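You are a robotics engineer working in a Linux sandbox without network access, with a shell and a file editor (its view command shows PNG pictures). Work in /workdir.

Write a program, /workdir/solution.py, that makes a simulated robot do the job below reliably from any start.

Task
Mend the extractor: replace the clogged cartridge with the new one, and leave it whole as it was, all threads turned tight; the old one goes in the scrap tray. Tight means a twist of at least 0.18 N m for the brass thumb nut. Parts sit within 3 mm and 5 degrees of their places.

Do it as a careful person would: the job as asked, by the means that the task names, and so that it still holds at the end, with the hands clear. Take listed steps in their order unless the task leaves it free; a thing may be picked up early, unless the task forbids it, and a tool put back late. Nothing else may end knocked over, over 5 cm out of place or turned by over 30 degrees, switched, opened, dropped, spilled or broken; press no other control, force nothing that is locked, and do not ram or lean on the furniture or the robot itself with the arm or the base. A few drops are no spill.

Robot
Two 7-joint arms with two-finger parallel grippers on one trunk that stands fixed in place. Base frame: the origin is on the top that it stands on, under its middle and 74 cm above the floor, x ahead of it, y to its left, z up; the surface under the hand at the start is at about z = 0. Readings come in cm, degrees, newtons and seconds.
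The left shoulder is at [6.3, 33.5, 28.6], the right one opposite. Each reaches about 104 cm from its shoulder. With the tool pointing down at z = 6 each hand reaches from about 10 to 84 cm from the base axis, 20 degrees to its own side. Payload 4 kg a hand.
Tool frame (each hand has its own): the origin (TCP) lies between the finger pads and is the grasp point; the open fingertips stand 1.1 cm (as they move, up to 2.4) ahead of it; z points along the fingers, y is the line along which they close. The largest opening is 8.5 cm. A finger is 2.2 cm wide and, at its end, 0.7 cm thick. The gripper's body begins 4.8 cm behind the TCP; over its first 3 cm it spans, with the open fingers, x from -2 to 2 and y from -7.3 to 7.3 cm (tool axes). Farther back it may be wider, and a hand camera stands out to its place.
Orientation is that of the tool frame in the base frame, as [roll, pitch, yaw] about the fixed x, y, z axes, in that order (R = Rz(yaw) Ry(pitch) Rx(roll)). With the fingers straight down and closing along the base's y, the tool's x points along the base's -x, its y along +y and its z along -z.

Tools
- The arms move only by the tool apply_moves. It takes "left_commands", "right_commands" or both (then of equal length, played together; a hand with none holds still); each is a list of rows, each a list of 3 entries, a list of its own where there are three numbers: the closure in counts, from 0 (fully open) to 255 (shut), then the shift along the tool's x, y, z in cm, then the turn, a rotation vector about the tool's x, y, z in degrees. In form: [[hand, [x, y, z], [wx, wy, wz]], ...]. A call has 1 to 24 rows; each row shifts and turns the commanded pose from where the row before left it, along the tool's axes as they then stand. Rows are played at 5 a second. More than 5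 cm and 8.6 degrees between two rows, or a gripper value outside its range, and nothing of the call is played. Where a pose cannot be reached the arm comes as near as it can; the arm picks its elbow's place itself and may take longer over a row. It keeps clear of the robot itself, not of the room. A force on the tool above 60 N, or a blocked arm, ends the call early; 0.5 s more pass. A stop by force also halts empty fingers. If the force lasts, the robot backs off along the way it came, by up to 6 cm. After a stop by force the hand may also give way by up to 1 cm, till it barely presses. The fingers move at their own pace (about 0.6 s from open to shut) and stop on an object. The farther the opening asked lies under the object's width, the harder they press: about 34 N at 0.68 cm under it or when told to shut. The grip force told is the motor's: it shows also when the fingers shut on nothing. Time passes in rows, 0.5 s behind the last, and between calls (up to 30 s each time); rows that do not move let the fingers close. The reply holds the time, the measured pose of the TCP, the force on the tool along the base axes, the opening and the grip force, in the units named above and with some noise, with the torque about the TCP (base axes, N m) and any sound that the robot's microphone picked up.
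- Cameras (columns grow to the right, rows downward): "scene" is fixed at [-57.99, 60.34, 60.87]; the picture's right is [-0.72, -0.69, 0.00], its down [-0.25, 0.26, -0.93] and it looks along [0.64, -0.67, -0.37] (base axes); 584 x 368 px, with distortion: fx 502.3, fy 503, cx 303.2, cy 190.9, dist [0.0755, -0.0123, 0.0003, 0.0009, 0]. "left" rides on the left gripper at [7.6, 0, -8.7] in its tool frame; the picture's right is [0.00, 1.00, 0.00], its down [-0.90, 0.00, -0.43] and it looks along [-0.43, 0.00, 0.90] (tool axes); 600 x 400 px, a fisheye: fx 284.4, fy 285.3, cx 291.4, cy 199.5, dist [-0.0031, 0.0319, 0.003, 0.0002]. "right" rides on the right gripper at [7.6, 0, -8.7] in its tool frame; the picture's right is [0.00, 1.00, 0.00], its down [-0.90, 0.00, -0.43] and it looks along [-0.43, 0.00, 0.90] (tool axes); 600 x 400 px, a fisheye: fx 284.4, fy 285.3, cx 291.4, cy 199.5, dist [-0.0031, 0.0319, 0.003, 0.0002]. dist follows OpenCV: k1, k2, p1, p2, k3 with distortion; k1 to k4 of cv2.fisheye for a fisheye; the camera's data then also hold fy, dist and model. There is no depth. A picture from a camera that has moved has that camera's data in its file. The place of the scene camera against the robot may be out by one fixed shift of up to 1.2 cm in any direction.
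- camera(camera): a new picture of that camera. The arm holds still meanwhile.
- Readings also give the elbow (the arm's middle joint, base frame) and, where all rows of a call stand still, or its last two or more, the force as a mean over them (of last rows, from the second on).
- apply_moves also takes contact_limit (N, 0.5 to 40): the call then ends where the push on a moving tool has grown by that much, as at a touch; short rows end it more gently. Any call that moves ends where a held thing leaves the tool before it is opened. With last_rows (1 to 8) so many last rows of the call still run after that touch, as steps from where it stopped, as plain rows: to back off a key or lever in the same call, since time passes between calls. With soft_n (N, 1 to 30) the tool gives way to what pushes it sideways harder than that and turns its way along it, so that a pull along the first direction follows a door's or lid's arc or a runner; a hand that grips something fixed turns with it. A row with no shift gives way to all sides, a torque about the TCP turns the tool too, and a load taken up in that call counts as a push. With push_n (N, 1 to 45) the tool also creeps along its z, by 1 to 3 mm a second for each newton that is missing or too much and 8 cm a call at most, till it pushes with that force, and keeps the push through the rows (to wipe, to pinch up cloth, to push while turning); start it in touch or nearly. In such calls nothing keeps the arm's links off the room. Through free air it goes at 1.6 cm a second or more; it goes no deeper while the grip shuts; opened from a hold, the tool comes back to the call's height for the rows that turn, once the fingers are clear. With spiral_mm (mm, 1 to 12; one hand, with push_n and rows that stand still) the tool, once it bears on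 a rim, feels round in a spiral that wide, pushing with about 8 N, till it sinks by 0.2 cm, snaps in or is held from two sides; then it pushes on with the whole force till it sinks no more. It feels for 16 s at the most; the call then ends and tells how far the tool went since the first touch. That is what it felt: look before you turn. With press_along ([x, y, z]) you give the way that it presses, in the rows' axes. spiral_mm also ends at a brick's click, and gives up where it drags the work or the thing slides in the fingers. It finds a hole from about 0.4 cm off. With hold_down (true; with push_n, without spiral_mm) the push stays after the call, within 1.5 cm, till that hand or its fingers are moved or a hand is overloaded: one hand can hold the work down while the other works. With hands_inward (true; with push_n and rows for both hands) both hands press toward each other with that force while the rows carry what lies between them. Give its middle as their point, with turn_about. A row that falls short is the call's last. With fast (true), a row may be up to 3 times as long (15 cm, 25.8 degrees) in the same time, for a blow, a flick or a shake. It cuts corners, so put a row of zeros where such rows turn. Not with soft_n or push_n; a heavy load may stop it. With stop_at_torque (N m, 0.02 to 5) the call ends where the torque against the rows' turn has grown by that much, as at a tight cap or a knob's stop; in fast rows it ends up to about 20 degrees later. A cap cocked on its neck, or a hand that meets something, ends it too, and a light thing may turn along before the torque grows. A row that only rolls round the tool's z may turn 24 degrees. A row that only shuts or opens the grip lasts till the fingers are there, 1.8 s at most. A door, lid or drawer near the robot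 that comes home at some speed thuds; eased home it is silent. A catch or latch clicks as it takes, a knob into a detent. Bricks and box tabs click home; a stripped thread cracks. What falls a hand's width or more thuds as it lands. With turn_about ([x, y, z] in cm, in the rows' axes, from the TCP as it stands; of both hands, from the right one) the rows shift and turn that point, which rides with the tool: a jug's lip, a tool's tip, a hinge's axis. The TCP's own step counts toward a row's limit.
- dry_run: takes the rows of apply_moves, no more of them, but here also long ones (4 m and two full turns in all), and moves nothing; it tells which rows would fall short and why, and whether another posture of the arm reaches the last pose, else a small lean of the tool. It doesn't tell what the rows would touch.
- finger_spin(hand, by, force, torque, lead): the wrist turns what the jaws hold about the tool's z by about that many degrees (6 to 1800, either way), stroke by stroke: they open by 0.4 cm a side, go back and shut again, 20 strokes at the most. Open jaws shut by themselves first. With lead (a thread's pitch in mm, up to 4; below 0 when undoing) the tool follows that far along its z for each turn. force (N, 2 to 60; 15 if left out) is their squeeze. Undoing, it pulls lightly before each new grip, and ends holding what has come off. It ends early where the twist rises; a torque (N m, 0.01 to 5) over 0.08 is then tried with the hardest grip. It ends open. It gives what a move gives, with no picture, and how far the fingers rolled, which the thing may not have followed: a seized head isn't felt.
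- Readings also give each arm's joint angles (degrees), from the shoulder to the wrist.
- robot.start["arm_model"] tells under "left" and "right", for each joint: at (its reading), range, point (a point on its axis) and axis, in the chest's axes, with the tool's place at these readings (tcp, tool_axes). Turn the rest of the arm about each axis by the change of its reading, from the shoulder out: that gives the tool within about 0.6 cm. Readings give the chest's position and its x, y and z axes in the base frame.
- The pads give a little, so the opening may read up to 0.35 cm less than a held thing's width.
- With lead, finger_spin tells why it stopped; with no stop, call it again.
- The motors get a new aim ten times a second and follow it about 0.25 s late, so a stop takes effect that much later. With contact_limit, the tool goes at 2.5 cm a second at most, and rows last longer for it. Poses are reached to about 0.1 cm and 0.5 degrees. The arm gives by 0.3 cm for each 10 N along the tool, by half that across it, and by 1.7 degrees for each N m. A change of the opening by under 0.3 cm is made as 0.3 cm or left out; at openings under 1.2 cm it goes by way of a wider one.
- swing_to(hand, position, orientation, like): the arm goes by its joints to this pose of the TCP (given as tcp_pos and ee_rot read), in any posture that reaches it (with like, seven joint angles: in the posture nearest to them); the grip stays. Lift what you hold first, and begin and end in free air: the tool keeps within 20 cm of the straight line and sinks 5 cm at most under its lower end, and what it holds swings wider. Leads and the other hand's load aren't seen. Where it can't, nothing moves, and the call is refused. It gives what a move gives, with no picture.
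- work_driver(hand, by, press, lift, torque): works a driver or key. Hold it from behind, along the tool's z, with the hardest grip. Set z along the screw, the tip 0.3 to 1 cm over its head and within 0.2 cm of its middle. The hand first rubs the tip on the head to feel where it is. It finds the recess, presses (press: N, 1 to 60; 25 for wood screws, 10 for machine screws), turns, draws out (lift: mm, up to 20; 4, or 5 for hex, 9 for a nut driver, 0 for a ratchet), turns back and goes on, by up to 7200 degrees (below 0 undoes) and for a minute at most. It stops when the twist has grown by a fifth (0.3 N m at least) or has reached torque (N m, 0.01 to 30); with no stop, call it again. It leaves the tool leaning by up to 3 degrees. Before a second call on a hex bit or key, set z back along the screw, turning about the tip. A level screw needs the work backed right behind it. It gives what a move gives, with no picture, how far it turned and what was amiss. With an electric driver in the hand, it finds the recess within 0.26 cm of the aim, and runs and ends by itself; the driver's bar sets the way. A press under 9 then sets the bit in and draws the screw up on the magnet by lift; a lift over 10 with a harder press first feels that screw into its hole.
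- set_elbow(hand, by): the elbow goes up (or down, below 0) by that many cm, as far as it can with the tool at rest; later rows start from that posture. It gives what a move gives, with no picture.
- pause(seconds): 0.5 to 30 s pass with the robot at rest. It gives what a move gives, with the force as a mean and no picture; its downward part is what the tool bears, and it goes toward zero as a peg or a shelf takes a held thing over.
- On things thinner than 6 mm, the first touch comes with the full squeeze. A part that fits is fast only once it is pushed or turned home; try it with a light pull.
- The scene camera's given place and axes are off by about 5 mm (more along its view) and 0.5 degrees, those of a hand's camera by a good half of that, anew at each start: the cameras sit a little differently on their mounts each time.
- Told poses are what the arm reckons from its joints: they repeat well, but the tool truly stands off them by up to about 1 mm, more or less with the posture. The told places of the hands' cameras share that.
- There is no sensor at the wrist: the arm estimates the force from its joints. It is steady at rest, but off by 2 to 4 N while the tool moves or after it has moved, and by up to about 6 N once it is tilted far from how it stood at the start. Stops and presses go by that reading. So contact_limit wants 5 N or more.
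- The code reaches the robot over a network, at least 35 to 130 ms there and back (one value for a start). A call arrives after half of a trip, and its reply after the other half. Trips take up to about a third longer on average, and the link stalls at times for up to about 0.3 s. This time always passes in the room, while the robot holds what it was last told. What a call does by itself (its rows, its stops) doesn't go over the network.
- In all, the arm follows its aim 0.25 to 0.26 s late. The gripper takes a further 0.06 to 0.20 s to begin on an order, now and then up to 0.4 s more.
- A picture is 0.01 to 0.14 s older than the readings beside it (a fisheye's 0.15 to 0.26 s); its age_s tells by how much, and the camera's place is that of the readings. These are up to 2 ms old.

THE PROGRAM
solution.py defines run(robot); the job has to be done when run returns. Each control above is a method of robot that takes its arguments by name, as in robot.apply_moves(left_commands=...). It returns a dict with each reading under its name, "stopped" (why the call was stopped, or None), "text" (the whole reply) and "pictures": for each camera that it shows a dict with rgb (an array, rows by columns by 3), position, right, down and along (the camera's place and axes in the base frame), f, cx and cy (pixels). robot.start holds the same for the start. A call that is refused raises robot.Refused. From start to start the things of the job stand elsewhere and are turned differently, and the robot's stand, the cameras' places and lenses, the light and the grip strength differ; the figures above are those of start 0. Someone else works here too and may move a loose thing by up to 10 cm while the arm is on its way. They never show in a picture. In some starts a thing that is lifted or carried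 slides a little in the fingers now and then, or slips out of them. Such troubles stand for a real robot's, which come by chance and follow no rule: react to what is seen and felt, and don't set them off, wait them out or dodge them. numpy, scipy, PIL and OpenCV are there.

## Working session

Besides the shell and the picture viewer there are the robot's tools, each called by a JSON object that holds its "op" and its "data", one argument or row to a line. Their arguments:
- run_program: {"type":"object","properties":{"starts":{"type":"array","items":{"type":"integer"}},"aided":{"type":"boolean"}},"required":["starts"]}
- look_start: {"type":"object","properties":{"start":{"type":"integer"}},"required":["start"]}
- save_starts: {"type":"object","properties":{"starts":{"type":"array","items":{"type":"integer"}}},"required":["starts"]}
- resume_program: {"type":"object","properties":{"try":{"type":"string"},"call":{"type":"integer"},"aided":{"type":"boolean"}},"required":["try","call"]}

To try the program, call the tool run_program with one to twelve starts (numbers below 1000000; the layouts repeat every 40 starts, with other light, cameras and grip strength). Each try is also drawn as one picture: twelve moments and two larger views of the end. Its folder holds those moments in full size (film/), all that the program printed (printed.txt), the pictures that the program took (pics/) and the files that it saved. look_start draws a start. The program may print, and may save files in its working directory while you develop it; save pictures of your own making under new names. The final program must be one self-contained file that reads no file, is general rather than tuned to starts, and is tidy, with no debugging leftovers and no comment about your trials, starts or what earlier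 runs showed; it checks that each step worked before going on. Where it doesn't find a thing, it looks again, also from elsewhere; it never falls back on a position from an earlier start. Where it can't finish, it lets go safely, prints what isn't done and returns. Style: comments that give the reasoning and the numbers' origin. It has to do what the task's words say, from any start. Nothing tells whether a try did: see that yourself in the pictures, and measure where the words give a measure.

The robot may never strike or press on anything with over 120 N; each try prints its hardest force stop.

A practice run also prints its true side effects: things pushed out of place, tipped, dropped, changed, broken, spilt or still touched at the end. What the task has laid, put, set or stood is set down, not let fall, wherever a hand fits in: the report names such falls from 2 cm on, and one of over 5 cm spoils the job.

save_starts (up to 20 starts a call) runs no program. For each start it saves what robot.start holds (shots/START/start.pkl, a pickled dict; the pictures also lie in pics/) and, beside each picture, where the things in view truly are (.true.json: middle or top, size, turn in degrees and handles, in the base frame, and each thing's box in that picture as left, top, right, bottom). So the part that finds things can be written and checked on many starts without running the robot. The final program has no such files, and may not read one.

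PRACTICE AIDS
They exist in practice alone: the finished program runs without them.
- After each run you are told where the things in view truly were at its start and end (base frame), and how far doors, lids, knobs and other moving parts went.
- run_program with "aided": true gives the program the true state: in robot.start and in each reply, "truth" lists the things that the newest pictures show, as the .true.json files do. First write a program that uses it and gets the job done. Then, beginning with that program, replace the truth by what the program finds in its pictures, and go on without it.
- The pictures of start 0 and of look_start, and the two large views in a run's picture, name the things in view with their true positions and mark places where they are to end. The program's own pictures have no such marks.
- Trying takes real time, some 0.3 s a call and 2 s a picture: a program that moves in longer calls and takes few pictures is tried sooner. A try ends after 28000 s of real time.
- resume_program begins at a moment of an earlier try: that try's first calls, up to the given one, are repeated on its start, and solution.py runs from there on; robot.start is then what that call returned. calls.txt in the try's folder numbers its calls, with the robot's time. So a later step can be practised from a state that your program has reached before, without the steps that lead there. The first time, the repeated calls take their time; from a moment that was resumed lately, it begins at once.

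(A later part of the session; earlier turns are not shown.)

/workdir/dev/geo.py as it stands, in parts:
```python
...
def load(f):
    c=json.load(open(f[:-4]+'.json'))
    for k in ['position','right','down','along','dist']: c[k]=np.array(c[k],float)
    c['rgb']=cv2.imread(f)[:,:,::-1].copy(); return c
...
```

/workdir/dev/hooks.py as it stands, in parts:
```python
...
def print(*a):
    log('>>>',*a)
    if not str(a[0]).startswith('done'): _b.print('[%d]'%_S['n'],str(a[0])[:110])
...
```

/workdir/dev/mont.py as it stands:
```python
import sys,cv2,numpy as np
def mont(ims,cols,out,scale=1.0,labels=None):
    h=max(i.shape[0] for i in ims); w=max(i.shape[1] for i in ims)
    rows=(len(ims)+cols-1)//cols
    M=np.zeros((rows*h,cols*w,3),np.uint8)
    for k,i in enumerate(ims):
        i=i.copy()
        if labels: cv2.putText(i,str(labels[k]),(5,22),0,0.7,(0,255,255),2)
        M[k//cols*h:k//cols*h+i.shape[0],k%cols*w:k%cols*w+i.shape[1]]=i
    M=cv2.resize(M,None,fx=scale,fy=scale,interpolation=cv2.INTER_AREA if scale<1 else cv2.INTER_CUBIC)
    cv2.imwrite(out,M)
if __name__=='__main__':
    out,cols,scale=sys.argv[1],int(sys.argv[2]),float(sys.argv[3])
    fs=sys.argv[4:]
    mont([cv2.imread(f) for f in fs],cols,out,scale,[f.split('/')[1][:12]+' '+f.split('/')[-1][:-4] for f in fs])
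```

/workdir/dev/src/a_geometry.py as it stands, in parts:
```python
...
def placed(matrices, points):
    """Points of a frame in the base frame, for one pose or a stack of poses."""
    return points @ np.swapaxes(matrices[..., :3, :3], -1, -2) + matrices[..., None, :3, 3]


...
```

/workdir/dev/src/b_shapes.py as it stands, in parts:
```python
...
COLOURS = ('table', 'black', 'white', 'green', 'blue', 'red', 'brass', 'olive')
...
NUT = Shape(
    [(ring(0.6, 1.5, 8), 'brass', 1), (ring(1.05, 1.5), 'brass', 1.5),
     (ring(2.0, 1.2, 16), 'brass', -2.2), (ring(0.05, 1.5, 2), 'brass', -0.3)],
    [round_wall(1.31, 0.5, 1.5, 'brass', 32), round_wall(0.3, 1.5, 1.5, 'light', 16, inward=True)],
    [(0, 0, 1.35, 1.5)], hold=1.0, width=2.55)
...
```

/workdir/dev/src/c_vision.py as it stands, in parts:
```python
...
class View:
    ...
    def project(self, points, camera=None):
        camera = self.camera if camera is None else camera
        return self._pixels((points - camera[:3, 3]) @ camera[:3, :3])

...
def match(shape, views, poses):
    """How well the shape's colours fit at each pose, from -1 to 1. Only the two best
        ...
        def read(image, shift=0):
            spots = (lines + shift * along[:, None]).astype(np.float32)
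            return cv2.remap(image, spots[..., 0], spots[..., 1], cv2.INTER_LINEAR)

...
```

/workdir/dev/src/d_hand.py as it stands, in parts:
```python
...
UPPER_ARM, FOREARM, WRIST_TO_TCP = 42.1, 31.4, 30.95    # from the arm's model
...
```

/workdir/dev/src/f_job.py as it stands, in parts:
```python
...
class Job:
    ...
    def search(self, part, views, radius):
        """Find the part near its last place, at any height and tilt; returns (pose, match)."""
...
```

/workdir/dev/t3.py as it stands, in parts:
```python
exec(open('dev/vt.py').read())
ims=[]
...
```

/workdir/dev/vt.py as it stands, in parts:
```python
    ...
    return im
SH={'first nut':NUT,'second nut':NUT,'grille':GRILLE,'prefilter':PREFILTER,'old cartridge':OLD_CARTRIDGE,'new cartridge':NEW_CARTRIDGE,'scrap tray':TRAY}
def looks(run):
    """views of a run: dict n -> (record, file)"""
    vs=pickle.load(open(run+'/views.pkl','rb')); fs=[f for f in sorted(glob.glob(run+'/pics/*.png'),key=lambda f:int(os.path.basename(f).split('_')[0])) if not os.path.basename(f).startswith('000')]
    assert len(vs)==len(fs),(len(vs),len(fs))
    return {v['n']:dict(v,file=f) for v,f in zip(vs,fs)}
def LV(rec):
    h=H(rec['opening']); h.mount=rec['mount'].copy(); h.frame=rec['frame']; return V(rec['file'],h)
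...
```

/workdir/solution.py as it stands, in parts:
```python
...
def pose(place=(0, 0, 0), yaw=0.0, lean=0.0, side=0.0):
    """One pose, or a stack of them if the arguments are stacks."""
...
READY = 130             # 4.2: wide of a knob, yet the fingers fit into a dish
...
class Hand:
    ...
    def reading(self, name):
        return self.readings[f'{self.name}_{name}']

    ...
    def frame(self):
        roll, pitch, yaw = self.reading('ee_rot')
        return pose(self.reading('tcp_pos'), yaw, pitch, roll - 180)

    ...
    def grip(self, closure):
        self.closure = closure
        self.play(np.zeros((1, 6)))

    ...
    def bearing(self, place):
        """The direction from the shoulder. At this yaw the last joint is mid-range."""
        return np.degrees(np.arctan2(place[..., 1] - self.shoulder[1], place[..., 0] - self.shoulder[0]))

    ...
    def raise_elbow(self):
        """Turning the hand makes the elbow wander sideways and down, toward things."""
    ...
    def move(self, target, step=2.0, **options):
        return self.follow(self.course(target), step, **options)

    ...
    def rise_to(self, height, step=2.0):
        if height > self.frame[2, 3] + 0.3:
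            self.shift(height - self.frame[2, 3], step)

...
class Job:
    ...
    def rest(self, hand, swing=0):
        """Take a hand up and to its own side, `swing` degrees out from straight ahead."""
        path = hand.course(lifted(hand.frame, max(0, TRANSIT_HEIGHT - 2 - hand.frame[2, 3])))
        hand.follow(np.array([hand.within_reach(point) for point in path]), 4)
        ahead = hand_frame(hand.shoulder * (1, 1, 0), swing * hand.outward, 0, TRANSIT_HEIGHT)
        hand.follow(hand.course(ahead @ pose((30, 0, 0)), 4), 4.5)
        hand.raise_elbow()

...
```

```bash
cd /workdir && cat dev/vt.py; cat > /tmp/x1.py <<'E'
exec(open('dev/vt.py').read())
L=looks('018_start4')
r=L[542]; v=LV(r)
T=r['poses']['first nut']
print(match(NUT,[v],T[None]))
c=v.project(T[None,:3,3])[0].astype(int)
y0,x0=max(c[1]-70,0),c[0]-80
a=v.rgb[y0:y0+140,x0:x0+160]
b=np.dstack([(v.votes[COLOURS.index('brass')][y0:y0+140,x0:x0+160]+1)*127]*3)
cv2.imwrite('/tmp/o.png',cv2.resize(np.hstack([a,b]),None,fx=3,fy=3,interpolation=cv2.INTER_NEAREST)[...,::-1])
E
python3 /tmp/x1.py
```

```text
# offline helpers
import sys,glob,json,pickle,time,os; sys.path.insert(0,'dev')
exec(''.join(open(f).read() for f in sorted(glob.glob('dev/src/[abc]_*.py'))))
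from mont import mont
np.set_printoptions(suppress=True,precision=2,linewidth=200)
class H:
    def __init__(s,opening=8.5): s.opening=opening; s.mount=np.eye(4)
def pic(f):
    c=json.load(open(f[:-4]+'.json')); c['rgb']=cv2.imread(f)[:,:,::-1].copy(); return c
def V(f,hand,opening=None):
    if opening is not None: hand.opening=opening
    return View(pic(f),hand)
def show(T): return np.r_[T[:3,3],angles(T)]
def overlay(view,items,things=(),scale=2,reach=3):
    im=view.rgb[:,:,::-1].astype(np.uint8).copy(); 
    im=cv2.resize(im,None,fx=scale,fy=scale,interpolation=cv2.INTER_CUBIC)
    cs,_=cv2.findContours(view.clear.astype(np.uint8),cv2.RETR_LIST,cv2.CHAIN_APPROX_NONE)
    cv2.drawContours(im,[c*scale for c in cs],-1,(255,255,0),1)
    for shape,T in items:
        if not shape.walls:
            for p in view.project(placed(T,shape.points)): cv2.circle(im,tuple(((p+.5)*scale).astype(int).tolist()),1,(255,0,255),-1)
            continue
        loc,px,ac,ok=find_edges(shape,view,T,reach,things); pr=view.project(placed(T,loc))
        for p,q,a,o in zip(pr,px,ac,ok):
            d=((q-p)*a).sum(); P=tuple(((p+.5)*scale).astype(int).tolist())
            cv2.circle(im,P,1,(0,255,0) if o and abs(d)<1 else (0,0,255),-1)
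            if o: cv2.line(im,P,tuple(((p+.5+a*d*8)*scale).astype(int).tolist()),(255,0,255),1)
    return im
SH={'first nut':NUT,'second nut':NUT,'grille':GRILLE,'prefilter':PREFILTER,'old cartridge':OLD_CARTRIDGE,'new cartridge':NEW_CARTRIDGE,'scrap tray':TRAY}
def looks(run):
    """views of a run: dict n -> (record, file)"""
    vs=pickle.load(open(run+'/views.pkl','rb')); fs=[f for f in sorted(glob.glob(run+'/pics/*.png'),key=lambda f:int(os.path.basename(f).split('_')[0])) if not os.path.basename(f).startswith('000')]
    assert len(vs)==len(fs),(len(vs),len(fs))
    return {v['n']:dict(v,file=f) for v,f in zip(vs,fs)}
def LV(rec):
    h=H(rec['opening']); h.mount=rec['mount'].copy(); h.frame=rec['frame']; return V(rec['file'],h)
def hid(rec,but=None):
    P=rec['poses']; return [(HOUSING,P['extractor'])]+[(SH[k],P[k]) for k in SH if k!=but and k!=rec['load'] and P[k] is not None]Traceback (most recent call last):
  File "/tmp/x1.py", line 2, in <module>
    L=looks('018_start4')
  File "<string>", line 32, in looks
FileNotFoundError: [Errno 2] No such file or directory: '018_start4/views.pkl'
```

```bash
cd /workdir && sed -i "s#looks('018_start4')#looks('runs/018_start4')#" /tmp/x1.py && python3 /tmp/x1.py; ls runs/018_start17; grep -n "other arm" runs/018_start25/log.txt | head -3 | cut -c1-330;  grep -n "other arm" runs/018_start7/log.txt | head -3 | cut -c1-330; grep -n " r apply" runs/018_start25/log.txt | tail -3 | cut -c1-200; grep -n " l apply" runs/018_start7/log.txt | tail -3 | cut -c1-200; grep -rn "dry_run" dev/*.py | head; python3 - <<'E'
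import pickle,glob
s=pickle.load(open(sorted(glob.glob('shots/*/start.pkl'))[0],'rb'))
for k,v in s['arm_model']['left'].items(): print(k,v)
E
```

```text
[0.05]
bare.pkl
calls.txt
film
film.png
log.txt
map.png
pics
printed.txt
solution.py
views.pkl
518:  399 l apply n15 c255  t652 [ 16.53 -24.95   9.87 -93.3    0.     0.1 ] F [-2.4, 0.1, 0.2] Mz -0.11 w 1.96 32.7 el55 q7 -1 ['left hand out of reach, approached as far as the arm can: row 8 (row 8: the arm would meet the other arm; short by 1.4 cm and 3.0 degrees)']
521:  400 l apply n7 c255 ['contact_limit'] t653 [ 16.57 -24.96   9.96 -93.3    0.     0.1 ] F [-2.9, 0.1, 0.1] Mz -0.14 w 1.96 33.6 el55 q7 -1 ['left hand out of reach, approached as far as the arm can: row 2 (row 2: the arm would meet the other arm; short by 0.4 cm and 0.0 degrees)']
525:  403 l apply n6 c130  t657 [ 16.55 -25.02   9.99 -93.3    0.1    0.1 ] F [-2.0, -1.3, 0.3] Mz -0.2 w 4.2 0.0 el55 q7 -1 ['left hand out of reach, approached as far as the arm can: row 2 (row 2: the arm would meet the other arm; short by 0.6 cm and 0.0 degrees)']
70:  45 r apply n8 c130  t62 [10.64 22.19 21.27 73.6   0.   -0.3 ] F [0.1, 0.4, 1.4] Mz -0.03 w 4.16 0.1 el62 q7 -19 ['right hand out of reach, approached as far as the arm can: row 7 (row 7: the arm would meet the other arm; short by 1.0 cm and 5.0 degrees)']
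76:  47 r apply n2 c130  t64 [10.66 22.2  21.31 73.5  -0.1  -0.3 ] F [0.0, 0.4, 1.5] Mz -0.03 w 4.16 0.1 el62 q7 -19 ['right hand out of reach, approached as far as the arm can: row 1 (row 1: the arm would meet the other arm; short by 1.2 cm and 6.0 degrees)']
82:  49 r apply n2 c130  t66 [10.66 22.2  21.31 73.5  -0.1  -0.3 ] F [-0.1, 0.5, 1.4] Mz -0.02 w 4.16 0.0 el62 q7 -19 ['right hand out of reach, approached as far as the arm can: row 1 (row 1: the arm would meet the other arm; short by 1.2 cm and 6.0 degrees)']
232:  187 r apply n1 c130  t313 [ 33.   -45.66  16.   -25.1    0.1   -0.3 ] F [0.8, 0.2, -1.0] Mz -0.01 w 4.16 0.1 el70 q7 3 
242:  190 r apply n5 c130  t316 [ 32.95 -45.71  33.07 -25.1   -0.1    0.2 ] F [-1.0, 1.8, -1.1] Mz -0.3 w 4.16 0.0 el71 q7 0 
243:  191 r apply n5 c130  t318 [ 21.09 -59.    35.01 -59.9    0.2   -0.5 ] F [0.3, 0.1, -0.7] Mz -0.23 w 4.16 0.0 el71 q7 -2 
19:  16 l apply n1 c0  t23 [ 46.06  13.95  34.87 -19.8    0.2   -0.1 ] F [-1.6, 1.2, 1.5] Mz -0.03 w 8.51 0.1 el68 q7 -15 
22:  18 l apply n1 c0  t24 [ 46.05  13.95  34.88 -19.8    0.2   -0.1 ] F [-1.4, 1.0, 1.2] Mz -0.03 w 8.51 0.1 el68 q7 -15 
23:  19 l apply n6 c0  t26 [36.1  32.97 35.   -0.3  -0.3  -0.1 ] F [0.3, 1.4, -0.3] Mz -0.14 w 8.51 0.1 el71 q7 1 
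dev/e8.py:36:    r=b.call('dry_run',**{h+'_commands':[[0,[0,0,20],[0,0,0]],[0,[0,0,0],[0,0,100]],[0,[0,0,0],[0,0,100]],[0,[60,0,0],[0,0,0]]]}); print(r['text'],[k for k in r])
dev/e8.py:37:    r=b.call('dry_run',**{h+'_commands':[[0,[0,0,10],[0,0,0]]]}); print(r['text'])
at [32.37, 42.03, -8.4, 43.97, 5.64, 94.26, 141.92]
range [[-175.0, 175.0], [-126.0, 126.0], [-175.0, 175.0], [2.0, 145.0], [-175.0, 175.0], [-117.0, 117.0], [-175.0, 175.0]]
point [[6.0, 33.0, -12.83], [6.29, 33.45, 0.0], [18.53, 26.45, 15.63], [30.03, 18.41, 31.32], [45.96, 5.06, 32.94], [54.25, -1.49, 33.73], [54.25, -1.5, 16.99]]
axis [[0.0, 0.0, -1.0], [0.5354, 0.8446, 0.0], [0.5655, -0.3585, 0.7428], [0.6213, 0.7775, -0.0978], [0.7836, -0.6168, 0.0748], [0.6185, 0.7858, 0.0002], [0.0005, -0.0002, -1.0]]
slides [False, False, False, False, False, False, False]
tcp [54.26, -1.5, 2.78]
tool_axes [[-1.0, 0.0023, -0.0005], [0.0023, 1.0, -0.0002], [0.0005, -0.0002, -1.0]][ WARN:0@0.272] global loadsave.cpp:1063 imwrite_ Unsupported depth image for selected encoder is fallbacked to CV_8U.
```

View /tmp/o.png

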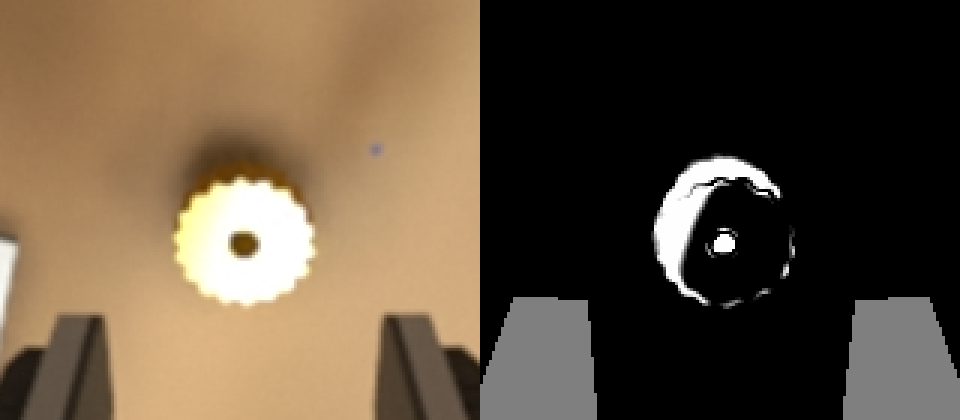

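```bash
cd /workdir && cat > dev/e11.py <<'E'

import pickle,re
def run(robot):
    job=Job(robot); L,R=job.hands
    for h in job.hands: h.rise_to(33)
    for hand in sorted(job.hands, key=lambda hand: hand.outward * hand.frame[1, 3]): job.rest(hand)
    R.grip(READY)
    out=[]
    tt=np.array([1,-1,-1])
    for swing in (0,45,90):
        job.rest(L,swing)
        R.move(pose((34,0,35),R.bearing(np.array([34,0.]))),4); R.raise_elbow()
        for ang,z,twist,lean in [(a,z,t,l) for a in (-85,-65,-45,-25) for z,t,l in ((3,0,0),(10,0,0),(10,45,0),(10,-45,0),(10,0,-15),(22,0,0))]:
            fr=[R.frame]
            for r in np.linspace(26,5,22):
                p=np.r_[L.shoulder[:2]+r*np.array([np.cos(np.radians(ang)),np.sin(np.radians(ang))]),z]
                fr.append(pose(p,R.bearing(p)+twist,lean))
            rows=[]
            for a,b in zip(fr,fr[1:]):
                c=np.linalg.inv(a)@b
                rows.append([READY,(tt*c[:3,3]).tolist(),(tt*Rotation.from_matrix(c[:3,:3]).as_rotvec(degrees=True)).tolist()])
            try: t=robot.dry_run(right_commands=rows)['text']
            except Exception as e: t='EXC '+str(e)
            out.append(dict(swing=swing,ang=ang,z=z,twist=twist,lean=lean,text=t,frames=fr,elbow=L.reading('elbow'),L=L.frame))
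    pickle.dump(out,open('probe.pkl','wb'))
    print(out[0]['text'][:600]); print(out[7]['text'][:600])
E
cat dev/src/[a-f]_*.py dev/e11.py > solution.py
```

```text
(no output)
```

{"op": "run_program", "data": {
  "starts": [4],
  "aided": true
}}

```text
start 4: the program ran to its end; ended at 33 s after 90 calls; force stops 0; side effects: none; picture: runs/019_start4/film.png
truly, at the start (base frame, cm): new cartridge middle [28.6, 51.6, 1.5], turned -150.0 degrees; blue prefilter middle [30.0, 15.0, 4.5], turned -90.0 degrees; black grille middle [30.0, 15.0, 6.9], turned -90.0 degrees; brass thumb nut middle [30.0, 24.2, 7.0], turned -90.0 degrees; brass thumb nut middle [30.0, 5.8, 7.0], turned -90.0 degrees; scrap tray top [27.0, -20.9, 0.4], turned -100.0 degrees; leaflet middle [52.3, 13.7, 13.3], turned -88.0 degrees; red paint jar middle [50.0, 51.0, 5.1], turned -74.0 degrees; orange paint jar middle [68.0, 48.0, 5.1], turned -110.0 degrees; purple paint jar middle [40.0, 76.0, 5.1], turned -100.0 degrees; blue paint jar middle [68.0, -16.0, 5.1], turned -106.0 degrees; dried pour middle [63.0, 70.0, 0.9], turned -95.0 degrees
truly, at the end (base frame, cm): new cartridge middle [28.6, 51.6, 1.5], turned -150.0 degrees; blue prefilter middle [30.0, 15.0, 4.5], turned -90.0 degrees; black grille middle [30.0, 15.0, 6.9], turned -90.0 degrees; brass thumb nut middle [30.0, 24.2, 7.0], turned -90.0 degrees; brass thumb nut middle [30.0, 5.8, 7.0], turned -90.0 degrees; scrap tray top [27.0, -20.9, 0.4], turned -100.0 degrees; leaflet middle [52.3, 13.7, 13.3], turned -88.0 degrees; blue paint jar middle [24.0, 77.0, 5.1], turned -102.0 degrees; scrap tray middle [27.0, -20.9, 1.5], turned -100.0 degrees
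right hand would fall short: row 13, 14, 15, 16, 17, 18, 19, 20, 21, 22 (row 13: the arm would meet the robot's body; short by 1.0 cm and 0.0 degrees; no clear posture reaches the last pose from here)
right hand would fall short: row 14, 15, 16, 17, 18, 19, 20, 21, 22 (row 14: the arm would meet the other arm; short by 1.0 cm and 1.0 degrees; no clear posture reaches the last pose from here)
```

```bash
cd /workdir && cat > /tmp/x2.py <<'E'
import pickle,re,numpy as np
np.set_printoptions(suppress=True,precision=1,linewidth=200)
O=pickle.load(open('runs/019_start4/probe.pkl','rb'))
rs=np.linspace(26,5,22)
import collections
T=collections.defaultdict(list)
for o in O:
    m=re.search(r'\(row (\d+): ([^;]*); short by ([\d.]+) cm and ([\d.]+)',o['text'])
    if m:
        k=int(m[1])-1; T[o['swing'],o['ang']].append('%4.1f%s(%s,%s)'%(rs[k],'B' if 'body' in m[2] else 'A' if 'other' in m[2] else '?',m[3],m[4]))
    else: T[o['swing'],o['ang']].append(o['text'][:15])
print('z3 z10 z10+45 z10-45 z10lean-15 z22')
for k,v in T.items(): print(k,' '.join(v))
print([o['elbow'] for o in O[::24]])
E
python3 /tmp/x2.py
```

```text
z3 z10 z10+45 z10-45 z10lean-15 z22
(0, -85) 14.0B(1.0,0.0) 14.0B(1.3,0.0) 14.0A(0.4,0.0) 12.0A(0.9,0.0) 12.0A(0.6,0.0) 15.0A(0.6,0.0)
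(0, -65) 13.0B(0.6,0.0) 13.0A(1.0,1.0) 14.0B(1.1,1.0) 11.0B(1.1,1.0) 10.0B(1.2,1.0) 11.0A(0.6,0.0)
(0, -45) 12.0B(0.6,1.0) 11.0A(0.9,1.0) 14.0B(1.1,1.0) 12.0B(0.4,0.0) 10.0A(0.9,1.0) 11.0A(0.6,0.0)
(0, -25) 12.0B(0.4,0.0) 12.0B(0.4,0.0) 13.0B(0.4,0.0) 11.0B(0.7,1.0) 10.0B(1.1,1.0) 11.0A(1.0,1.0)
(45, -85) 14.0B(1.0,0.0) 15.0A(0.4,0.0) 14.0A(0.4,0.0) 12.0A(1.2,0.0) 12.0A(0.8,0.0) 15.0A(0.9,0.0)
(45, -65) 13.0B(0.6,0.0) 13.0A(1.2,1.0) 14.0B(1.2,1.0) 11.0B(1.1,1.0) 11.0B(0.4,0.0) 12.0A(0.5,0.0)
(45, -45) 12.0B(0.5,0.0) 11.0A(1.2,1.0) 14.0B(1.1,1.0) 11.0B(1.3,1.0) 10.0A(1.1,1.0) 11.0A(1.1,1.0)
(45, -25) 12.0B(0.4,0.0) 12.0B(0.4,0.0) 13.0B(0.6,1.0) 11.0B(0.7,1.0) 10.0A(1.1,1.0) 12.0A(0.5,0.0)
(90, -85) 14.0B(1.0,0.0) 15.0A(0.4,0.0) 14.0A(0.4,0.0) 13.0A(0.5,0.0) 12.0A(0.6,0.0) 15.0A(0.7,0.0)
(90, -65) 13.0B(0.6,0.0) 14.0A(0.5,0.0) 14.0A(1.3,1.0) 11.0B(1.1,1.0) 11.0A(0.7,0.0) 12.0A(1.3,1.0)
(90, -45) 12.0B(0.8,1.0) 12.0A(0.6,1.0) 14.0B(1.2,1.0) 12.0B(0.4,0.0) 11.0A(0.5,0.0) 11.0A(1.3,1.0)
(90, -25) 12.0B(0.5,0.0) 12.0B(0.5,0.0) 13.0B(1.0,1.0) 11.0B(0.9,1.0) 10.0A(1.1,1.0) 12.0A(1.0,1.0)
[[4.9, 34.19, 70.6], [3.5, 34.1, 70.6], [-1.89, 32.99, 69.91]]
```

View /workdir/start0/pics/000_scene.png

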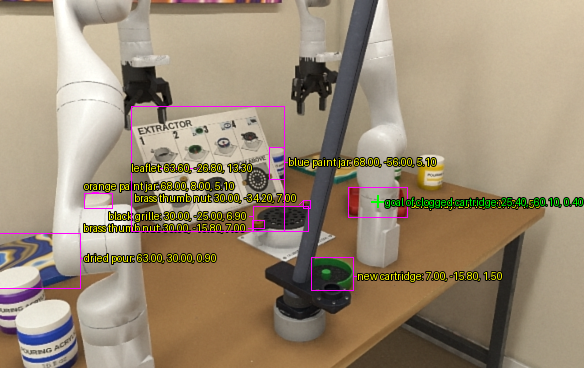

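```bash
cd /workdir && cat > dev/e11.py <<'E'

import pickle,re
def run(robot):
    job=Job(robot)
    for h in job.hands: h.rise_to(33)
    for hand in sorted(job.hands, key=lambda hand: hand.outward * hand.frame[1, 3]): job.rest(hand)
    out=[]; rnd=np.random.default_rng(1)
    tt=np.array([1,-1,-1])
    for W,I in (job.hands,job.hands[::-1]):
      W.grip(READY)
      for swing in (15,60):
        job.rest(I,swing)
        W.move(pose((34,0,35),W.bearing(np.array([34,0.]))),4); W.raise_elbow()
        for k in range(150):
            kind=('other','mast','own')[k%3]
            c={'other':I.shoulder[:2],'mast':np.zeros(2),'own':W.shoulder[:2]}[kind]
            ang={'other':-I.outward*rnd.uniform(-10,90),'mast':-W.outward*rnd.uniform(-30,85),'own':rnd.uniform(-90,90)}[kind]
            z=rnd.choice([3,5,9,12,16,22,28]); twist=rnd.uniform(-90,90); lean=rnd.uniform(-15,20) if k%2 else 0
            if kind=='own': twist/=2; lean=rnd.uniform(20,40); z=rnd.choice([3,5,9,12,16,22])
            fr=[W.frame]
            for r in np.linspace(21,3,23):
                p=np.r_[c+r*np.array([np.cos(np.radians(ang)),np.sin(np.radians(ang))]),z]
                fr.append(pose(p,W.bearing(p)+twist,lean))
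            rows=[]
            for a,b in zip(fr,fr[1:]):
                c=np.linalg.inv(a)@b
                rows.append([READY,(tt*c[:3,3]).tolist(),(tt*Rotation.from_matrix(c[:3,:3]).as_rotvec(degrees=True)).tolist()])
            try: t=robot.dry_run(**{W.name+'_commands':rows})['text']
            except Exception as e: t='EXC '+str(e)
            out.append(dict(hand=W.name,kind=kind,swing=swing,ang=ang,z=z,twist=twist,lean=lean,text=t,frames=fr,elbow=I.reading('elbow'),I=I.frame,S=W.shoulder,SI=I.shoulder))
        job.rest(W)
    pickle.dump(out,open('probe.pkl','wb'))
E
cat dev/src/[a-f]_*.py dev/e11.py > solution.py
```

```text
(no output)
```

{"op": "run_program", "data": {
  "starts": [4],
  "aided": true
}}

```text
start 4: the program crashed; ended at 35 s after 166 calls; force stops 0; side effects: none; picture: runs/020_start4/film.png
truly, at the start (base frame, cm): new cartridge middle [28.6, 51.6, 1.5], turned -150.0 degrees; blue prefilter middle [30.0, 15.0, 4.5], turned -90.0 degrees; black grille middle [30.0, 15.0, 6.9], turned -90.0 degrees; brass thumb nut middle [30.0, 24.2, 7.0], turned -90.0 degrees; brass thumb nut middle [30.0, 5.8, 7.0], turned -90.0 degrees; scrap tray top [27.0, -20.9, 0.4], turned -100.0 degrees; leaflet middle [52.3, 13.7, 13.3], turned -88.0 degrees; red paint jar middle [50.0, 51.0, 5.1], turned -74.0 degrees; orange paint jar middle [68.0, 48.0, 5.1], turned -110.0 degrees; purple paint jar middle [40.0, 76.0, 5.1], turned -100.0 degrees; blue paint jar middle [68.0, -16.0, 5.1], turned -106.0 degrees; dried pour middle [63.0, 70.0, 0.9], turned -95.0 degrees
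truly, at the end (base frame, cm): new cartridge middle [28.6, 51.6, 1.5], turned -150.0 degrees; blue prefilter middle [30.0, 15.0, 4.5], turned -90.0 degrees; black grille middle [30.0, 15.0, 6.9], turned -90.0 degrees; brass thumb nut middle [30.0, 24.2, 7.0], turned -90.0 degrees; brass thumb nut middle [30.0, 5.8, 7.0], turned -90.0 degrees; scrap tray top [27.0, -20.9, 0.4], turned -100.0 degrees; yellow paint jar middle [23.0, -47.0, 5.1], turned -85.0 degrees; green paint jar middle [38.0, -45.0, 5.1], turned -79.0 degrees; leaflet middle [52.3, 13.7, 13.3], turned -88.0 degrees; red paint jar middle [50.0, 51.0, 5.1], turned -74.0 degrees
Traceback (most recent call last):
  File "solution.py", line 1461, in run
    job.rest(I,swing)
    ~~~~~~~~^^^^^^^^^
  File "solution.py", line 898, in rest
    hand.follow(hand.course(ahead @ pose((30, 0, 0)), 4), 4.5)
    ~~~~~~~~~~~^^^^^^^^^^^^^^^^^^^^^^^^^^^^^^^^^^^^^^^^^^^^^^^
  File "solution.py", line 676, in follow
    raise Mishap(f'the {self.name} arm fell short of a pose')
<run_path>.Mishap: the right arm fell short of a pose
```

```bash
cd /workdir && tail -4 runs/020_start4/calls.txt | cut -c1-600; head -12 runs/020_start4/calls.txt | cut -c1-200
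```

```text
163 29.8 s apply_moves
164 32.9 s apply_moves
165 33.6 s apply_moves
166 35.4 s apply_moves
1 1.2 s apply_moves
2 2.2 s apply_moves
3 2.9 s apply_moves
4 6.3 s apply_moves
5 9.4 s apply_moves
6 10.2 s apply_moves
7 13.3 s apply_moves
8 16.3 s apply_moves
9 17.9 s apply_moves
10 18.7 s apply_moves
11 19.8 s apply_moves
12 22.1 s apply_moves
```

```bash
cd /workdir && sed -i 's/for k in range(150):/for k in range(3):/' dev/e11.py && cat dev/src/[a-f]_*.py dev/e11.py dev/hooks.py > solution.py
```

```text
(no output)
```

{"op": "run_program", "data": {
  "starts": [4],
  "aided": true
}}

```text
start 4: the program ran to its end; ended at 28 s after 19 calls; force stops 0; side effects: none; picture: runs/021_start4/film.png
truly, at the start (base frame, cm): new cartridge middle [28.6, 51.6, 1.5], turned -150.0 degrees; blue prefilter middle [30.0, 15.0, 4.5], turned -90.0 degrees; black grille middle [30.0, 15.0, 6.9], turned -90.0 degrees; brass thumb nut middle [30.0, 24.2, 7.0], turned -90.0 degrees; brass thumb nut middle [30.0, 5.8, 7.0], turned -90.0 degrees; scrap tray top [27.0, -20.9, 0.4], turned -100.0 degrees; leaflet middle [52.3, 13.7, 13.3], turned -88.0 degrees; red paint jar middle [50.0, 51.0, 5.1], turned -74.0 degrees; orange paint jar middle [68.0, 48.0, 5.1], turned -110.0 degrees; purple paint jar middle [40.0, 76.0, 5.1], turned -100.0 degrees; blue paint jar middle [68.0, -16.0, 5.1], turned -106.0 degrees; dried pour middle [63.0, 70.0, 0.9], turned -95.0 degrees
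truly, at the end (base frame, cm): new cartridge middle [28.6, 51.6, 1.5], turned -150.0 degrees; blue prefilter middle [30.0, 15.0, 4.5], turned -90.0 degrees; black grille middle [30.0, 15.0, 6.9], turned -90.0 degrees; brass thumb nut middle [30.0, 24.2, 7.0], turned -90.0 degrees; brass thumb nut middle [30.0, 5.8, 7.0], turned -90.0 degrees; scrap tray top [27.0, -20.9, 0.4], turned -100.0 degrees; yellow paint jar middle [23.0, -47.0, 5.1], turned -85.0 degrees; green paint jar middle [38.0, -45.0, 5.1], turned -79.0 degrees; leaflet middle [52.3, 13.7, 13.3], turned -88.0 degrees; red paint jar middle [50.0, 51.0, 5.1], turned -74.0 degrees
Traceback (most recent call last):
  File "solution.py", line 1551, in run
    try: _run(_Proxy(robot))
         ~~~~^^^^^^^^^^^^^^^
  File "solution.py", line 1461, in run
    job.rest(I,swing)
    ~~~~~~~~^^^^^^^^^
  File "solution.py", line 1535, in g
    r=f(self,*a,**k)
  File "solution.py", line 898, in rest
    hand.follow(hand.course(ahead @ pose((30, 0, 0)), 4), 4.5)
    ~~~~~~~~~~~^^^^^^^^^^^^^^^^^^^^^^^^^^^^^^^^^^^^^^^^^^^^^^^
  File "solution.py", line 676, in follow
    raise Mishap(f'the {self.name} arm fell short of a pose')
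<run_path>.Mishap: the right arm fell short of a pose

cpu 0
```

```bash
cd /workdir && tail -32 runs/021_start4/log.txt | cut -c1-330
```

```text
  5 r apply n13 c0  t9 [ 36.01 -33.    34.94  -0.2   -0.1    0.3 ] F [1.1, -0.2, 0.1] Mz -0.01 w 8.51 0.0 el71 q7 -1 
# rest left
  6 l apply n1 c0  t10 [ 46.05  46.78  33.01 179.9    0.     0.  ] F [-1.7, -0.5, -1.7] Mz 0.05 w 8.51 0.1 el68 q7 -144 
  7 l apply n13 c0  t13 [40.81 39.61 34.03 87.8   0.1  -0.3 ] F [0.7, 1.1, -0.2] Mz 0.09 w 8.51 0.0 el70 q7 -72 
  8 l apply n12 c0  t16 [36.01 32.9  35.04 -0.2  -0.2  -0.1 ] F [-1.2, 0.4, -0.7] Mz 0.0 w 8.51 0.1 el71 q7 -1 
  9 l apply n1 c130  t18 [35.97 33.   34.94  0.1  -0.1   0.1 ] F [-0.5, -0.6, -0.6] Mz 0.05 w 4.22 0.1 el71 q7 -1 
# rest right 15
  10 r apply n1 c0  t18 [ 36.   -32.98  34.94   0.    -0.1    0.2 ] F [0.7, 0.2, 0.2] Mz 0.0 w 8.51 0.1 el71 q7 -1 
  11 r apply n2 c0  t19 [ 34.95 -40.84  35.03 -15.    -0.2   -0.2 ] F [-0.2, -0.1, -0.6] Mz -0.02 w 8.51 0.1 el71 q7 -2 
  12 l apply n9 c130  t22 [ 33.94  -0.08  35.06 -49.8    0.4    0.  ] F [0.2, -0.5, -0.7] Mz -0.02 w 4.22 0.0 el69 q7 1 
# rest left
  13 l apply n1 c130  t23 [ 34.02  -0.07  35.11 -49.7    0.3   -0.2 ] F [-0.3, -0.4, 0.0] Mz -0.03 w 4.22 0.0 el69 q7 1 
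  14 l apply n9 c130  t26 [36.07 32.98 34.91  0.2  -0.4   0.  ] F [0.7, 0.4, -0.8] Mz -0.02 w 4.22 0.2 el71 q7 -1 
# rest right 60
  15 r apply n1 c0  t26 [ 34.97 -40.79  35.03 -14.9   -0.3   -0.3 ] F [-0.1, -0.2, -0.7] Mz -0.03 w 8.51 0.0 el71 q7 -2 
  16 r apply n6 c0  t28 [ 22.55 -57.31  34.49 -54.1   -2.9   -3.6 ] F [16.0, 45.6, -11.3] Mz 3.6 w 8.51 0.1 el70 q7 -14 
Traceback (most recent call last):
  File "solution.py", line 1551, in run
    try: _run(_Proxy(robot))
         ~~~~^^^^^^^^^^^^^^^
  File "solution.py", line 1461, in run
    job.rest(I,swing)
    ~~~~~~~~^^^^^^^^^
  File "solution.py", line 1535, in g
    r=f(self,*a,**k)
  File "solution.py", line 898, in rest
    hand.follow(hand.course(ahead @ pose((30, 0, 0)), 4), 4.5)
    ~~~~~~~~~~~^^^^^^^^^^^^^^^^^^^^^^^^^^^^^^^^^^^^^^^^^^^^^^^
  File "solution.py", line 676, in follow
    raise Mishap(f'the {self.name} arm fell short of a pose')
<run_path>.Mishap: the right arm fell short of a pose
```

```bash
cd /workdir && sed -i 's/for k in range(3):/for k in range(150):/; s/for swing in (15,60):/for swing in (0,30):/' dev/e11.py && cat dev/src/[a-f]_*.py dev/e11.py > solution.py
```

```text
(no output)
```

{"op": "run_program", "data": {
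  "starts": [4],
  "aided": true
}}

```text
start 4: the program ran to its end; ended at 83 s after 630 calls; force stops 0; side effects: none; picture: runs/022_start4/film.png
truly, at the start (base frame, cm): new cartridge middle [28.6, 51.6, 1.5], turned -150.0 degrees; blue prefilter middle [30.0, 15.0, 4.5], turned -90.0 degrees; black grille middle [30.0, 15.0, 6.9], turned -90.0 degrees; brass thumb nut middle [30.0, 24.2, 7.0], turned -90.0 degrees; brass thumb nut middle [30.0, 5.8, 7.0], turned -90.0 degrees; scrap tray top [27.0, -20.9, 0.4], turned -100.0 degrees; leaflet middle [52.3, 13.7, 13.3], turned -88.0 degrees; red paint jar middle [50.0, 51.0, 5.1], turned -74.0 degrees; orange paint jar middle [68.0, 48.0, 5.1], turned -110.0 degrees; purple paint jar middle [40.0, 76.0, 5.1], turned -100.0 degrees; blue paint jar middle [68.0, -16.0, 5.1], turned -106.0 degrees; dried pour middle [63.0, 70.0, 0.9], turned -95.0 degrees
truly, at the end (base frame, cm): new cartridge middle [28.6, 51.6, 1.5], turned -150.0 degrees; blue prefilter middle [30.0, 15.0, 4.5], turned -90.0 degrees; black grille middle [30.0, 15.0, 6.9], turned -90.0 degrees; brass thumb nut middle [30.0, 24.2, 7.0], turned -90.0 degrees; brass thumb nut middle [30.0, 5.8, 7.0], turned -90.0 degrees; scrap tray top [27.0, -20.9, 0.4], turned -100.0 degrees; green paint jar middle [38.0, -45.0, 5.1], turned -79.0 degrees; red paint jar middle [50.0, 51.0, 5.1], turned -74.0 degrees; yellow paint jar middle [23.0, -47.0, 5.1], turned -85.0 degrees; scrap tray middle [27.0, -20.9, 1.5], turned -100.0 degrees; dried pour middle [59.0, -37.0, 0.9], turned -93.0 degrees; purple paint jar middle [40.0, 76.0, 5.1], turned -100.0 degrees; blue paint jar middle [24.0, 77.0, 5.1], turned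 -102.0 degrees
```

```bash
cd /workdir && cat > /tmp/x3.py <<'E'
exec(open('dev/vt.py').read())
import re,collections
from scipy.optimize import least_squares
O=pickle.load(open('runs/022_start4/probe.pkl','rb'))
D=collections.defaultdict(list); C=collections.Counter()
for o in O:
    m=re.search(r'\(row (\d+): ([^;]*); short by ([\d.]+) cm and ([\d.]+)',o['text'])
    why=m[2] if m else o['text'][:30]
    C[o['kind'],why,bool(m) and int(m[1])==1]+=1
    if m and int(m[1])>1 and 'meet' in why:
        k=int(m[1]); s=min(float(m[3])/0.82,1)
        T=o['frames'][k].copy(); T[:3,3]+=s*(o['frames'][k-1][:3,3]-T[:3,3])
        D[o['kind']].append((T,o,why))
for k,v in sorted(C.items()): print(k,v)
pickle.dump(dict(D),open('/tmp/D.pkl','wb'))
for kind in ('mast','own'):
  print(kind)
  for T,o,why in sorted(D[kind],key=lambda d:d[1]['z'])[::3]:
    c=np.zeros(2) if kind=='mast' else o['S'][:2]
    print(o['hand'][0],'z%d ang%4.0f tw%4.0f lean%4.0f r%.1f'%(o['z'],o['ang'],o['twist'],o['lean'],np.linalg.norm(T[:2,3]-c)),why[19:])
E
python3 /tmp/x3.py
```

```text
('mast', 'every row is in reach', False) 29
('mast', 'the arm would meet the other arm', True) 17
('mast', "the arm would meet the robot's body", False) 152
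('mast', "the arm would meet the robot's body", True) 2
('other', 'joint 4 at its end (1 is at the shoulder)', True) 3
('other', 'joint 4, 6 at its end (1 is at the shoulder)', True) 2
('other', 'joint 6 at its end (1 is at the shoulder)', True) 2
('other', 'the arm would meet the other arm', False) 103
('other', 'the arm would meet the other arm', True) 11
('other', "the arm would meet the robot's body", False) 79
('own', 'joint 3, 4 at its end (1 is at the shoulder)', False) 1
('own', 'joint 4 at its end (1 is at the shoulder)', False) 77
('own', "the arm would meet the robot's body", False) 121
('own', "the arm would meet the robot's body", True) 1
mast
l z3 ang  23 tw  63 lean   6 r7.9 the robot's body
l z3 ang -82 tw -45 lean   0 r8.7 the robot's body
l z3 ang  28 tw  25 lean   2 r9.5 the robot's body
l z3 ang  29 tw -34 lean   0 r8.4 the robot's body
r z3 ang  -3 tw  64 lean   0 r8.3 the robot's body
r z3 ang  58 tw -77 lean   0 r8.3 the robot's body
r z3 ang  45 tw -76 lean   0 r7.7 the robot's body
r z3 ang  21 tw  82 lean  11 r10.4 the robot's body
r z3 ang  77 tw -62 lean  -4 r8.4 the robot's body
l z5 ang -68 tw  68 lean   0 r7.9 the robot's body
l z5 ang -56 tw  55 lean  14 r7.1 the robot's body
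l z5 ang   3 tw  49 lean  18 r8.3 the robot's body
l z5 ang -13 tw  63 lean   0 r6.8 the robot's body
l z5 ang -78 tw  66 lean  19 r8.7 the robot's body
l z5 ang -37 tw -30 lean -15 r9.3 the robot's body
r z5 ang  40 tw  36 lean   0 r9.0 the robot's body
r z5 ang  59 tw -78 lean  -1 r7.9 the robot's body
r z5 ang  -6 tw -38 lean -11 r8.7 the robot's body
r z5 ang   5 tw   1 lean   6 r9.1 the robot's body
r z5 ang  -9 tw  33 lean  -7 r8.5 the robot's body
r z5 ang  33 tw  65 lean   1 r8.7 the robot's body
l z9 ang -44 tw  38 lean  -7 r7.1 the robot's body
l z9 ang   2 tw -76 lean  15 r10.4 the robot's body
l z9 ang  28 tw   4 lean   6 r7.5 the robot's body
r z9 ang  45 tw  86 lean   0 r7.4 the robot's body
r z9 ang  33 tw  67 lean -10 r6.3 the robot's body
r z9 ang -16 tw  60 lean  -9 r6.7 the robot's body
r z9 ang  15 tw -35 lean  -9 r5.9 the robot's body
l z12 ang -57 tw  58 lean   0 r5.4 the robot's body
l z12 ang -84 tw -75 lean  -4 r7.8 the robot's body
l z12 ang -69 tw -63 lean -15 r6.8 the robot's body
l z12 ang -11 tw -78 lean   0 r6.6 the robot's body
r z12 ang  63 tw  -8 lean  -9 r4.6 the robot's body
r z12 ang  65 tw  84 lean   2 r7.0 the robot's body
r z12 ang  68 tw -36 lean  16 r3.3 the robot's body
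r z12 ang -18 tw -11 lean   6 r6.3 the robot's body
l z16 ang -54 tw  -9 lean   0 r5.8 the robot's body
l z16 ang -52 tw  55 lean  -6 r5.4 the robot's body
l z16 ang -46 tw   3 lean   0 r4.9 the robot's body
l z16 ang   6 tw  14 lean   0 r5.3 the robot's body
l z16 ang -47 tw   2 lean   0 r4.9 the robot's body
r z16 ang  27 tw  -1 lean   0 r5.4 the robot's body
r z16 ang  46 tw -75 lean   1 r4.1 the robot's body
r z16 ang  57 tw -89 lean   0 r4.6 the robot's body
l z22 ang  -5 tw  -3 lean   0 r3.8 the robot's body
l z22 ang -56 tw -73 lean   0 r4.6 the robot's body
r z22 ang  39 tw  33 lean   0 r3.8 the robot's body
r z22 ang  76 tw  54 lean   0 r5.9 the robot's body
l z28 ang -73 tw  16 lean -14 r4.1 the robot's body
l z28 ang -84 tw -20 lean  -4 r5.5 the robot's body
r z28 ang  80 tw  34 lean   0 r4.9 the robot's body
own
l z3 ang  -0 tw  30 lean  37 r7.9 the robot's body
l z3 ang  28 tw -25 lean  37 r7.7 the robot's body
l z5 ang -77 tw  24 lean  34 r8.2 the robot's body
l z5 ang -12 tw -42 lean  35 r9.1 the robot's body
r z5 ang -29 tw   9 lean  34 r8.3 the robot's body
r z5 ang  52 tw   6 lean  35 r7.4 the robot's body
l z9 ang -80 tw   5 lean  32 r7.4 the robot's body
l z9 ang  -2 tw  42 lean  35 r9.3 the robot's body
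r z9 ang -53 tw -18 lean  32 r8.6 the robot's body
r z9 ang  -0 tw  32 lean  37 r9.1 the robot's body
r z9 ang -53 tw  27 lean  37 r9.0 the robot's body
r z9 ang  26 tw  28 lean  36 r8.7 the robot's body
l z12 ang  10 tw -33 lean  34 r9.1 the robot's body
l z12 ang  52 tw -26 lean  36 r8.7 the robot's body
l z12 ang  62 tw  20 lean  33 r8.5 the robot's body
r z12 ang -40 tw  27 lean  33 r9.1 the robot's body
r z12 ang  55 tw   8 lean  34 r7.4 the robot's body
r z12 ang -41 tw  25 lean  37 r9.1 the robot's body
r z12 ang  -7 tw  20 lean  36 r8.6 the robot's body
l z16 ang -31 tw -18 lean  29 r7.9 the robot's body
l z16 ang -66 tw  10 lean  34 r7.7 the robot's body
l z16 ang  82 tw  -4 lean  35 r7.8 the robot's body
l z16 ang  27 tw -39 lean  29 r9.1 the robot's body
l z16 ang  -4 tw  35 lean  25 r8.7 the robot's body
r z16 ang  85 tw  16 lean  36 r7.5 the robot's body
r z16 ang  58 tw  40 lean  38 r8.7 the robot's body
r z16 ang  84 tw -22 lean  21 r7.9 the robot's body
r z16 ang  -8 tw  -2 lean  37 r7.8 the robot's body
r z16 ang   5 tw  29 lean  34 r8.7 the robot's body
r z16 ang  83 tw  19 lean  25 r7.6 the robot's body
r z16 ang  60 tw -33 lean  26 r8.6 the robot's body
l z22 ang -20 tw  11 lean  30 r7.5 the robot's body
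l z22 ang -78 tw  13 lean  27 r7.1 the robot's body
l z22 ang  78 tw  19 lean  34 r8.6 the robot's body
l z22 ang  34 tw -10 lean  35 r7.1 the robot's body
l z22 ang -80 tw  11 lean  27 r7.1 the robot's body
l z22 ang -61 tw  -7 lean  20 r7.1 the robot's body
l z22 ang  78 tw  31 lean  26 r8.4 the robot's body
r z22 ang  72 tw  21 lean  26 r7.9 the robot's body
r z22 ang -75 tw -42 lean  28 r9.5 the robot's body
r z22 ang  88 tw -29 lean  38 r8.4 the robot's body
```

```bash
cd /workdir && cat > /tmp/x4.py <<'E'
exec(open('dev/vt.py').read())
exec(open('dev/src/d_hand.py').read())
D=pickle.load(open('/tmp/D.pkl','rb'))
balls=np.array([(0,2.0,-1,1.3),(0,-2.0,-1,1.3),(0,3.5,4,2.8),(0,-3.5,4,2.8),(7.6,0,9,2.5)]+[(0,0,z,4.6) for z in (9,14,19,25,31)])
def elbow(T,S):
    W=T[:3,3]+WRIST_TO_TCP*T[:3,2]-S; L=np.linalg.norm(W)
    b=np.arccos(np.clip((UPPER_ARM**2+L*L-FOREARM**2)/(2*UPPER_ARM*L),-1,1))+np.arcsin(W[2]/L)
    return S+UPPER_ARM*np.r_[W[:2]/np.linalg.norm(W[:2])*np.cos(b),np.sin(b)]
for kind in D:
    R=[]
    for T,o,why in D[kind]:
        P=placed(T,balls[:,:3])
        c={'mast':np.zeros(2),'own':o['S'][:2],'other':o['SI'][:2]}[kind]
        d=np.linalg.norm(P[:,:2]-c,axis=1)
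        if kind=='mast': d=np.hypot(d,np.maximum(P[:,2]-10,0))
        d=d-balls[:,3]
        R.append((d.min(),d.argmin(),P[d.argmin(),2],o['hand']=='left',o['ang'],o['swing']))
    R=np.array(R); print(kind,len(R),np.percentile(R[:,0],[0,5,25,50,75,95,100]))
    for k in range(len(balls)):
        s=R[:,1]==k
        if s.any(): print('  ball',k,s.sum(),np.percentile(R[s,0],[0,25,50,75,100]),'z',np.percentile(R[s,2],[0,50,100]))
    print(R[np.argsort(-R[:,0])[:8]])
E
python3 /tmp/x4.py
```

```text
other 182 [0.04 3.73 5.23 5.75 6.29 7.24 8.23]
  ball 2 39 [4.86 5.68 6.06 6.51 8.12] z [ 6.89 13.   32.  ]
  ball 3 40 [4.05 5.32 5.96 6.28 7.51] z [ 6.98 16.   32.  ]
  ball 4 68 [0.04 5.07 5.39 5.98 8.23] z [10.83 21.2  38.6 ]
  ball 5 12 [3.71 4.8  6.06 6.42 6.79] z [11.94 17.5  37.  ]
  ball 8 2 [6.44 6.69 6.93 7.17 7.41] z [33.19 34.41 35.63]
  ball 9 21 [1.43 5.27 5.54 6.33 7.46] z [32.47 39.87 58.92]
[[  8.23   4.    24.75   0.   -80.97  30.  ]
 [  8.12   2.    20.     1.    69.62  30.  ]
 [  7.85   2.    32.     0.   -14.94   0.  ]
 [  7.82   4.    18.     1.    67.07   0.  ]
 [  7.51   3.    15.97   0.   -64.7   30.  ]
 [  7.46   9.    46.52   0.   -11.38   0.  ]
 [  7.45   4.    13.74   0.   -81.51   0.  ]
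 [  7.41   8.    35.63   0.   -37.64   0.  ]]
mast 152 [ 1.39  2.11  3.11  3.59  4.93 15.83 16.64]
  ball 0 27 [ 3.13  4.13  5.02  9.82 16.64] z [ 8.01 15.   27.03]
  ball 1 39 [ 2.28  4.24  4.96 10.16 16.35] z [11.   15.   27.06]
  ball 2 35 [1.99 2.79 3.3  3.95 5.07] z [ 6.92  9.   16.  ]
  ball 3 30 [2.03 2.9  3.21 3.69 4.98] z [ 6.84  8.94 15.99]
  ball 4 10 [1.39 1.89 2.39 3.24 4.07] z [10.45 12.   15.73]
  ball 5 11 [2.72 3.09 3.18 3.31 3.54] z [11.87 12.   14.  ]
[[ 16.64   0.    27.03   0.   -15.3   30.  ]
 [ 16.35   1.    27.     1.   -84.35  30.  ]
 [ 16.32   1.    27.03   1.   -72.89   0.  ]
 [ 16.29   1.    27.03   1.   -65.19   0.  ]
 [ 16.09   1.    27.     1.   -75.36  30.  ]
 [ 16.07   0.    27.     0.    79.65  30.  ]
 [ 16.06   1.    27.06   1.    -9.31   0.  ]
 [ 15.89   0.    27.     0.    75.27   0.  ]]
own 121 [4.79 5.22 5.59 5.87 6.23 6.5  7.07]
  ball 0 63 [5.16 5.57 5.85 6.3  7.07] z [ 2.19 11.2  21.23]
  ball 1 50 [4.79 5.62 5.87 6.16 6.5 ] z [ 2.2  15.06 21.21]
  ball 2 3 [5.22 5.54 5.87 6.05 6.23] z [19.48 25.71 25.74]
  ball 3 5 [5.26 5.51 5.99 6.61 7.  ] z [19.68 25.52 25.75]
[[  7.07   0.    15.09   0.   -76.62   0.  ]
 [  7.     3.    19.68   0.   -76.81  30.  ]
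 [  6.61   3.    25.52   0.   -75.48  30.  ]
 [  6.6    0.    11.16   0.   -40.2    0.  ]
 [  6.59   0.    11.2    0.   -40.75   0.  ]
 [  6.54   0.    11.18   0.   -49.73   0.  ]
 [  6.5    1.     8.17   1.    83.88   0.  ]
 [  6.46   1.    15.1    0.   -68.09   0.  ]]
```

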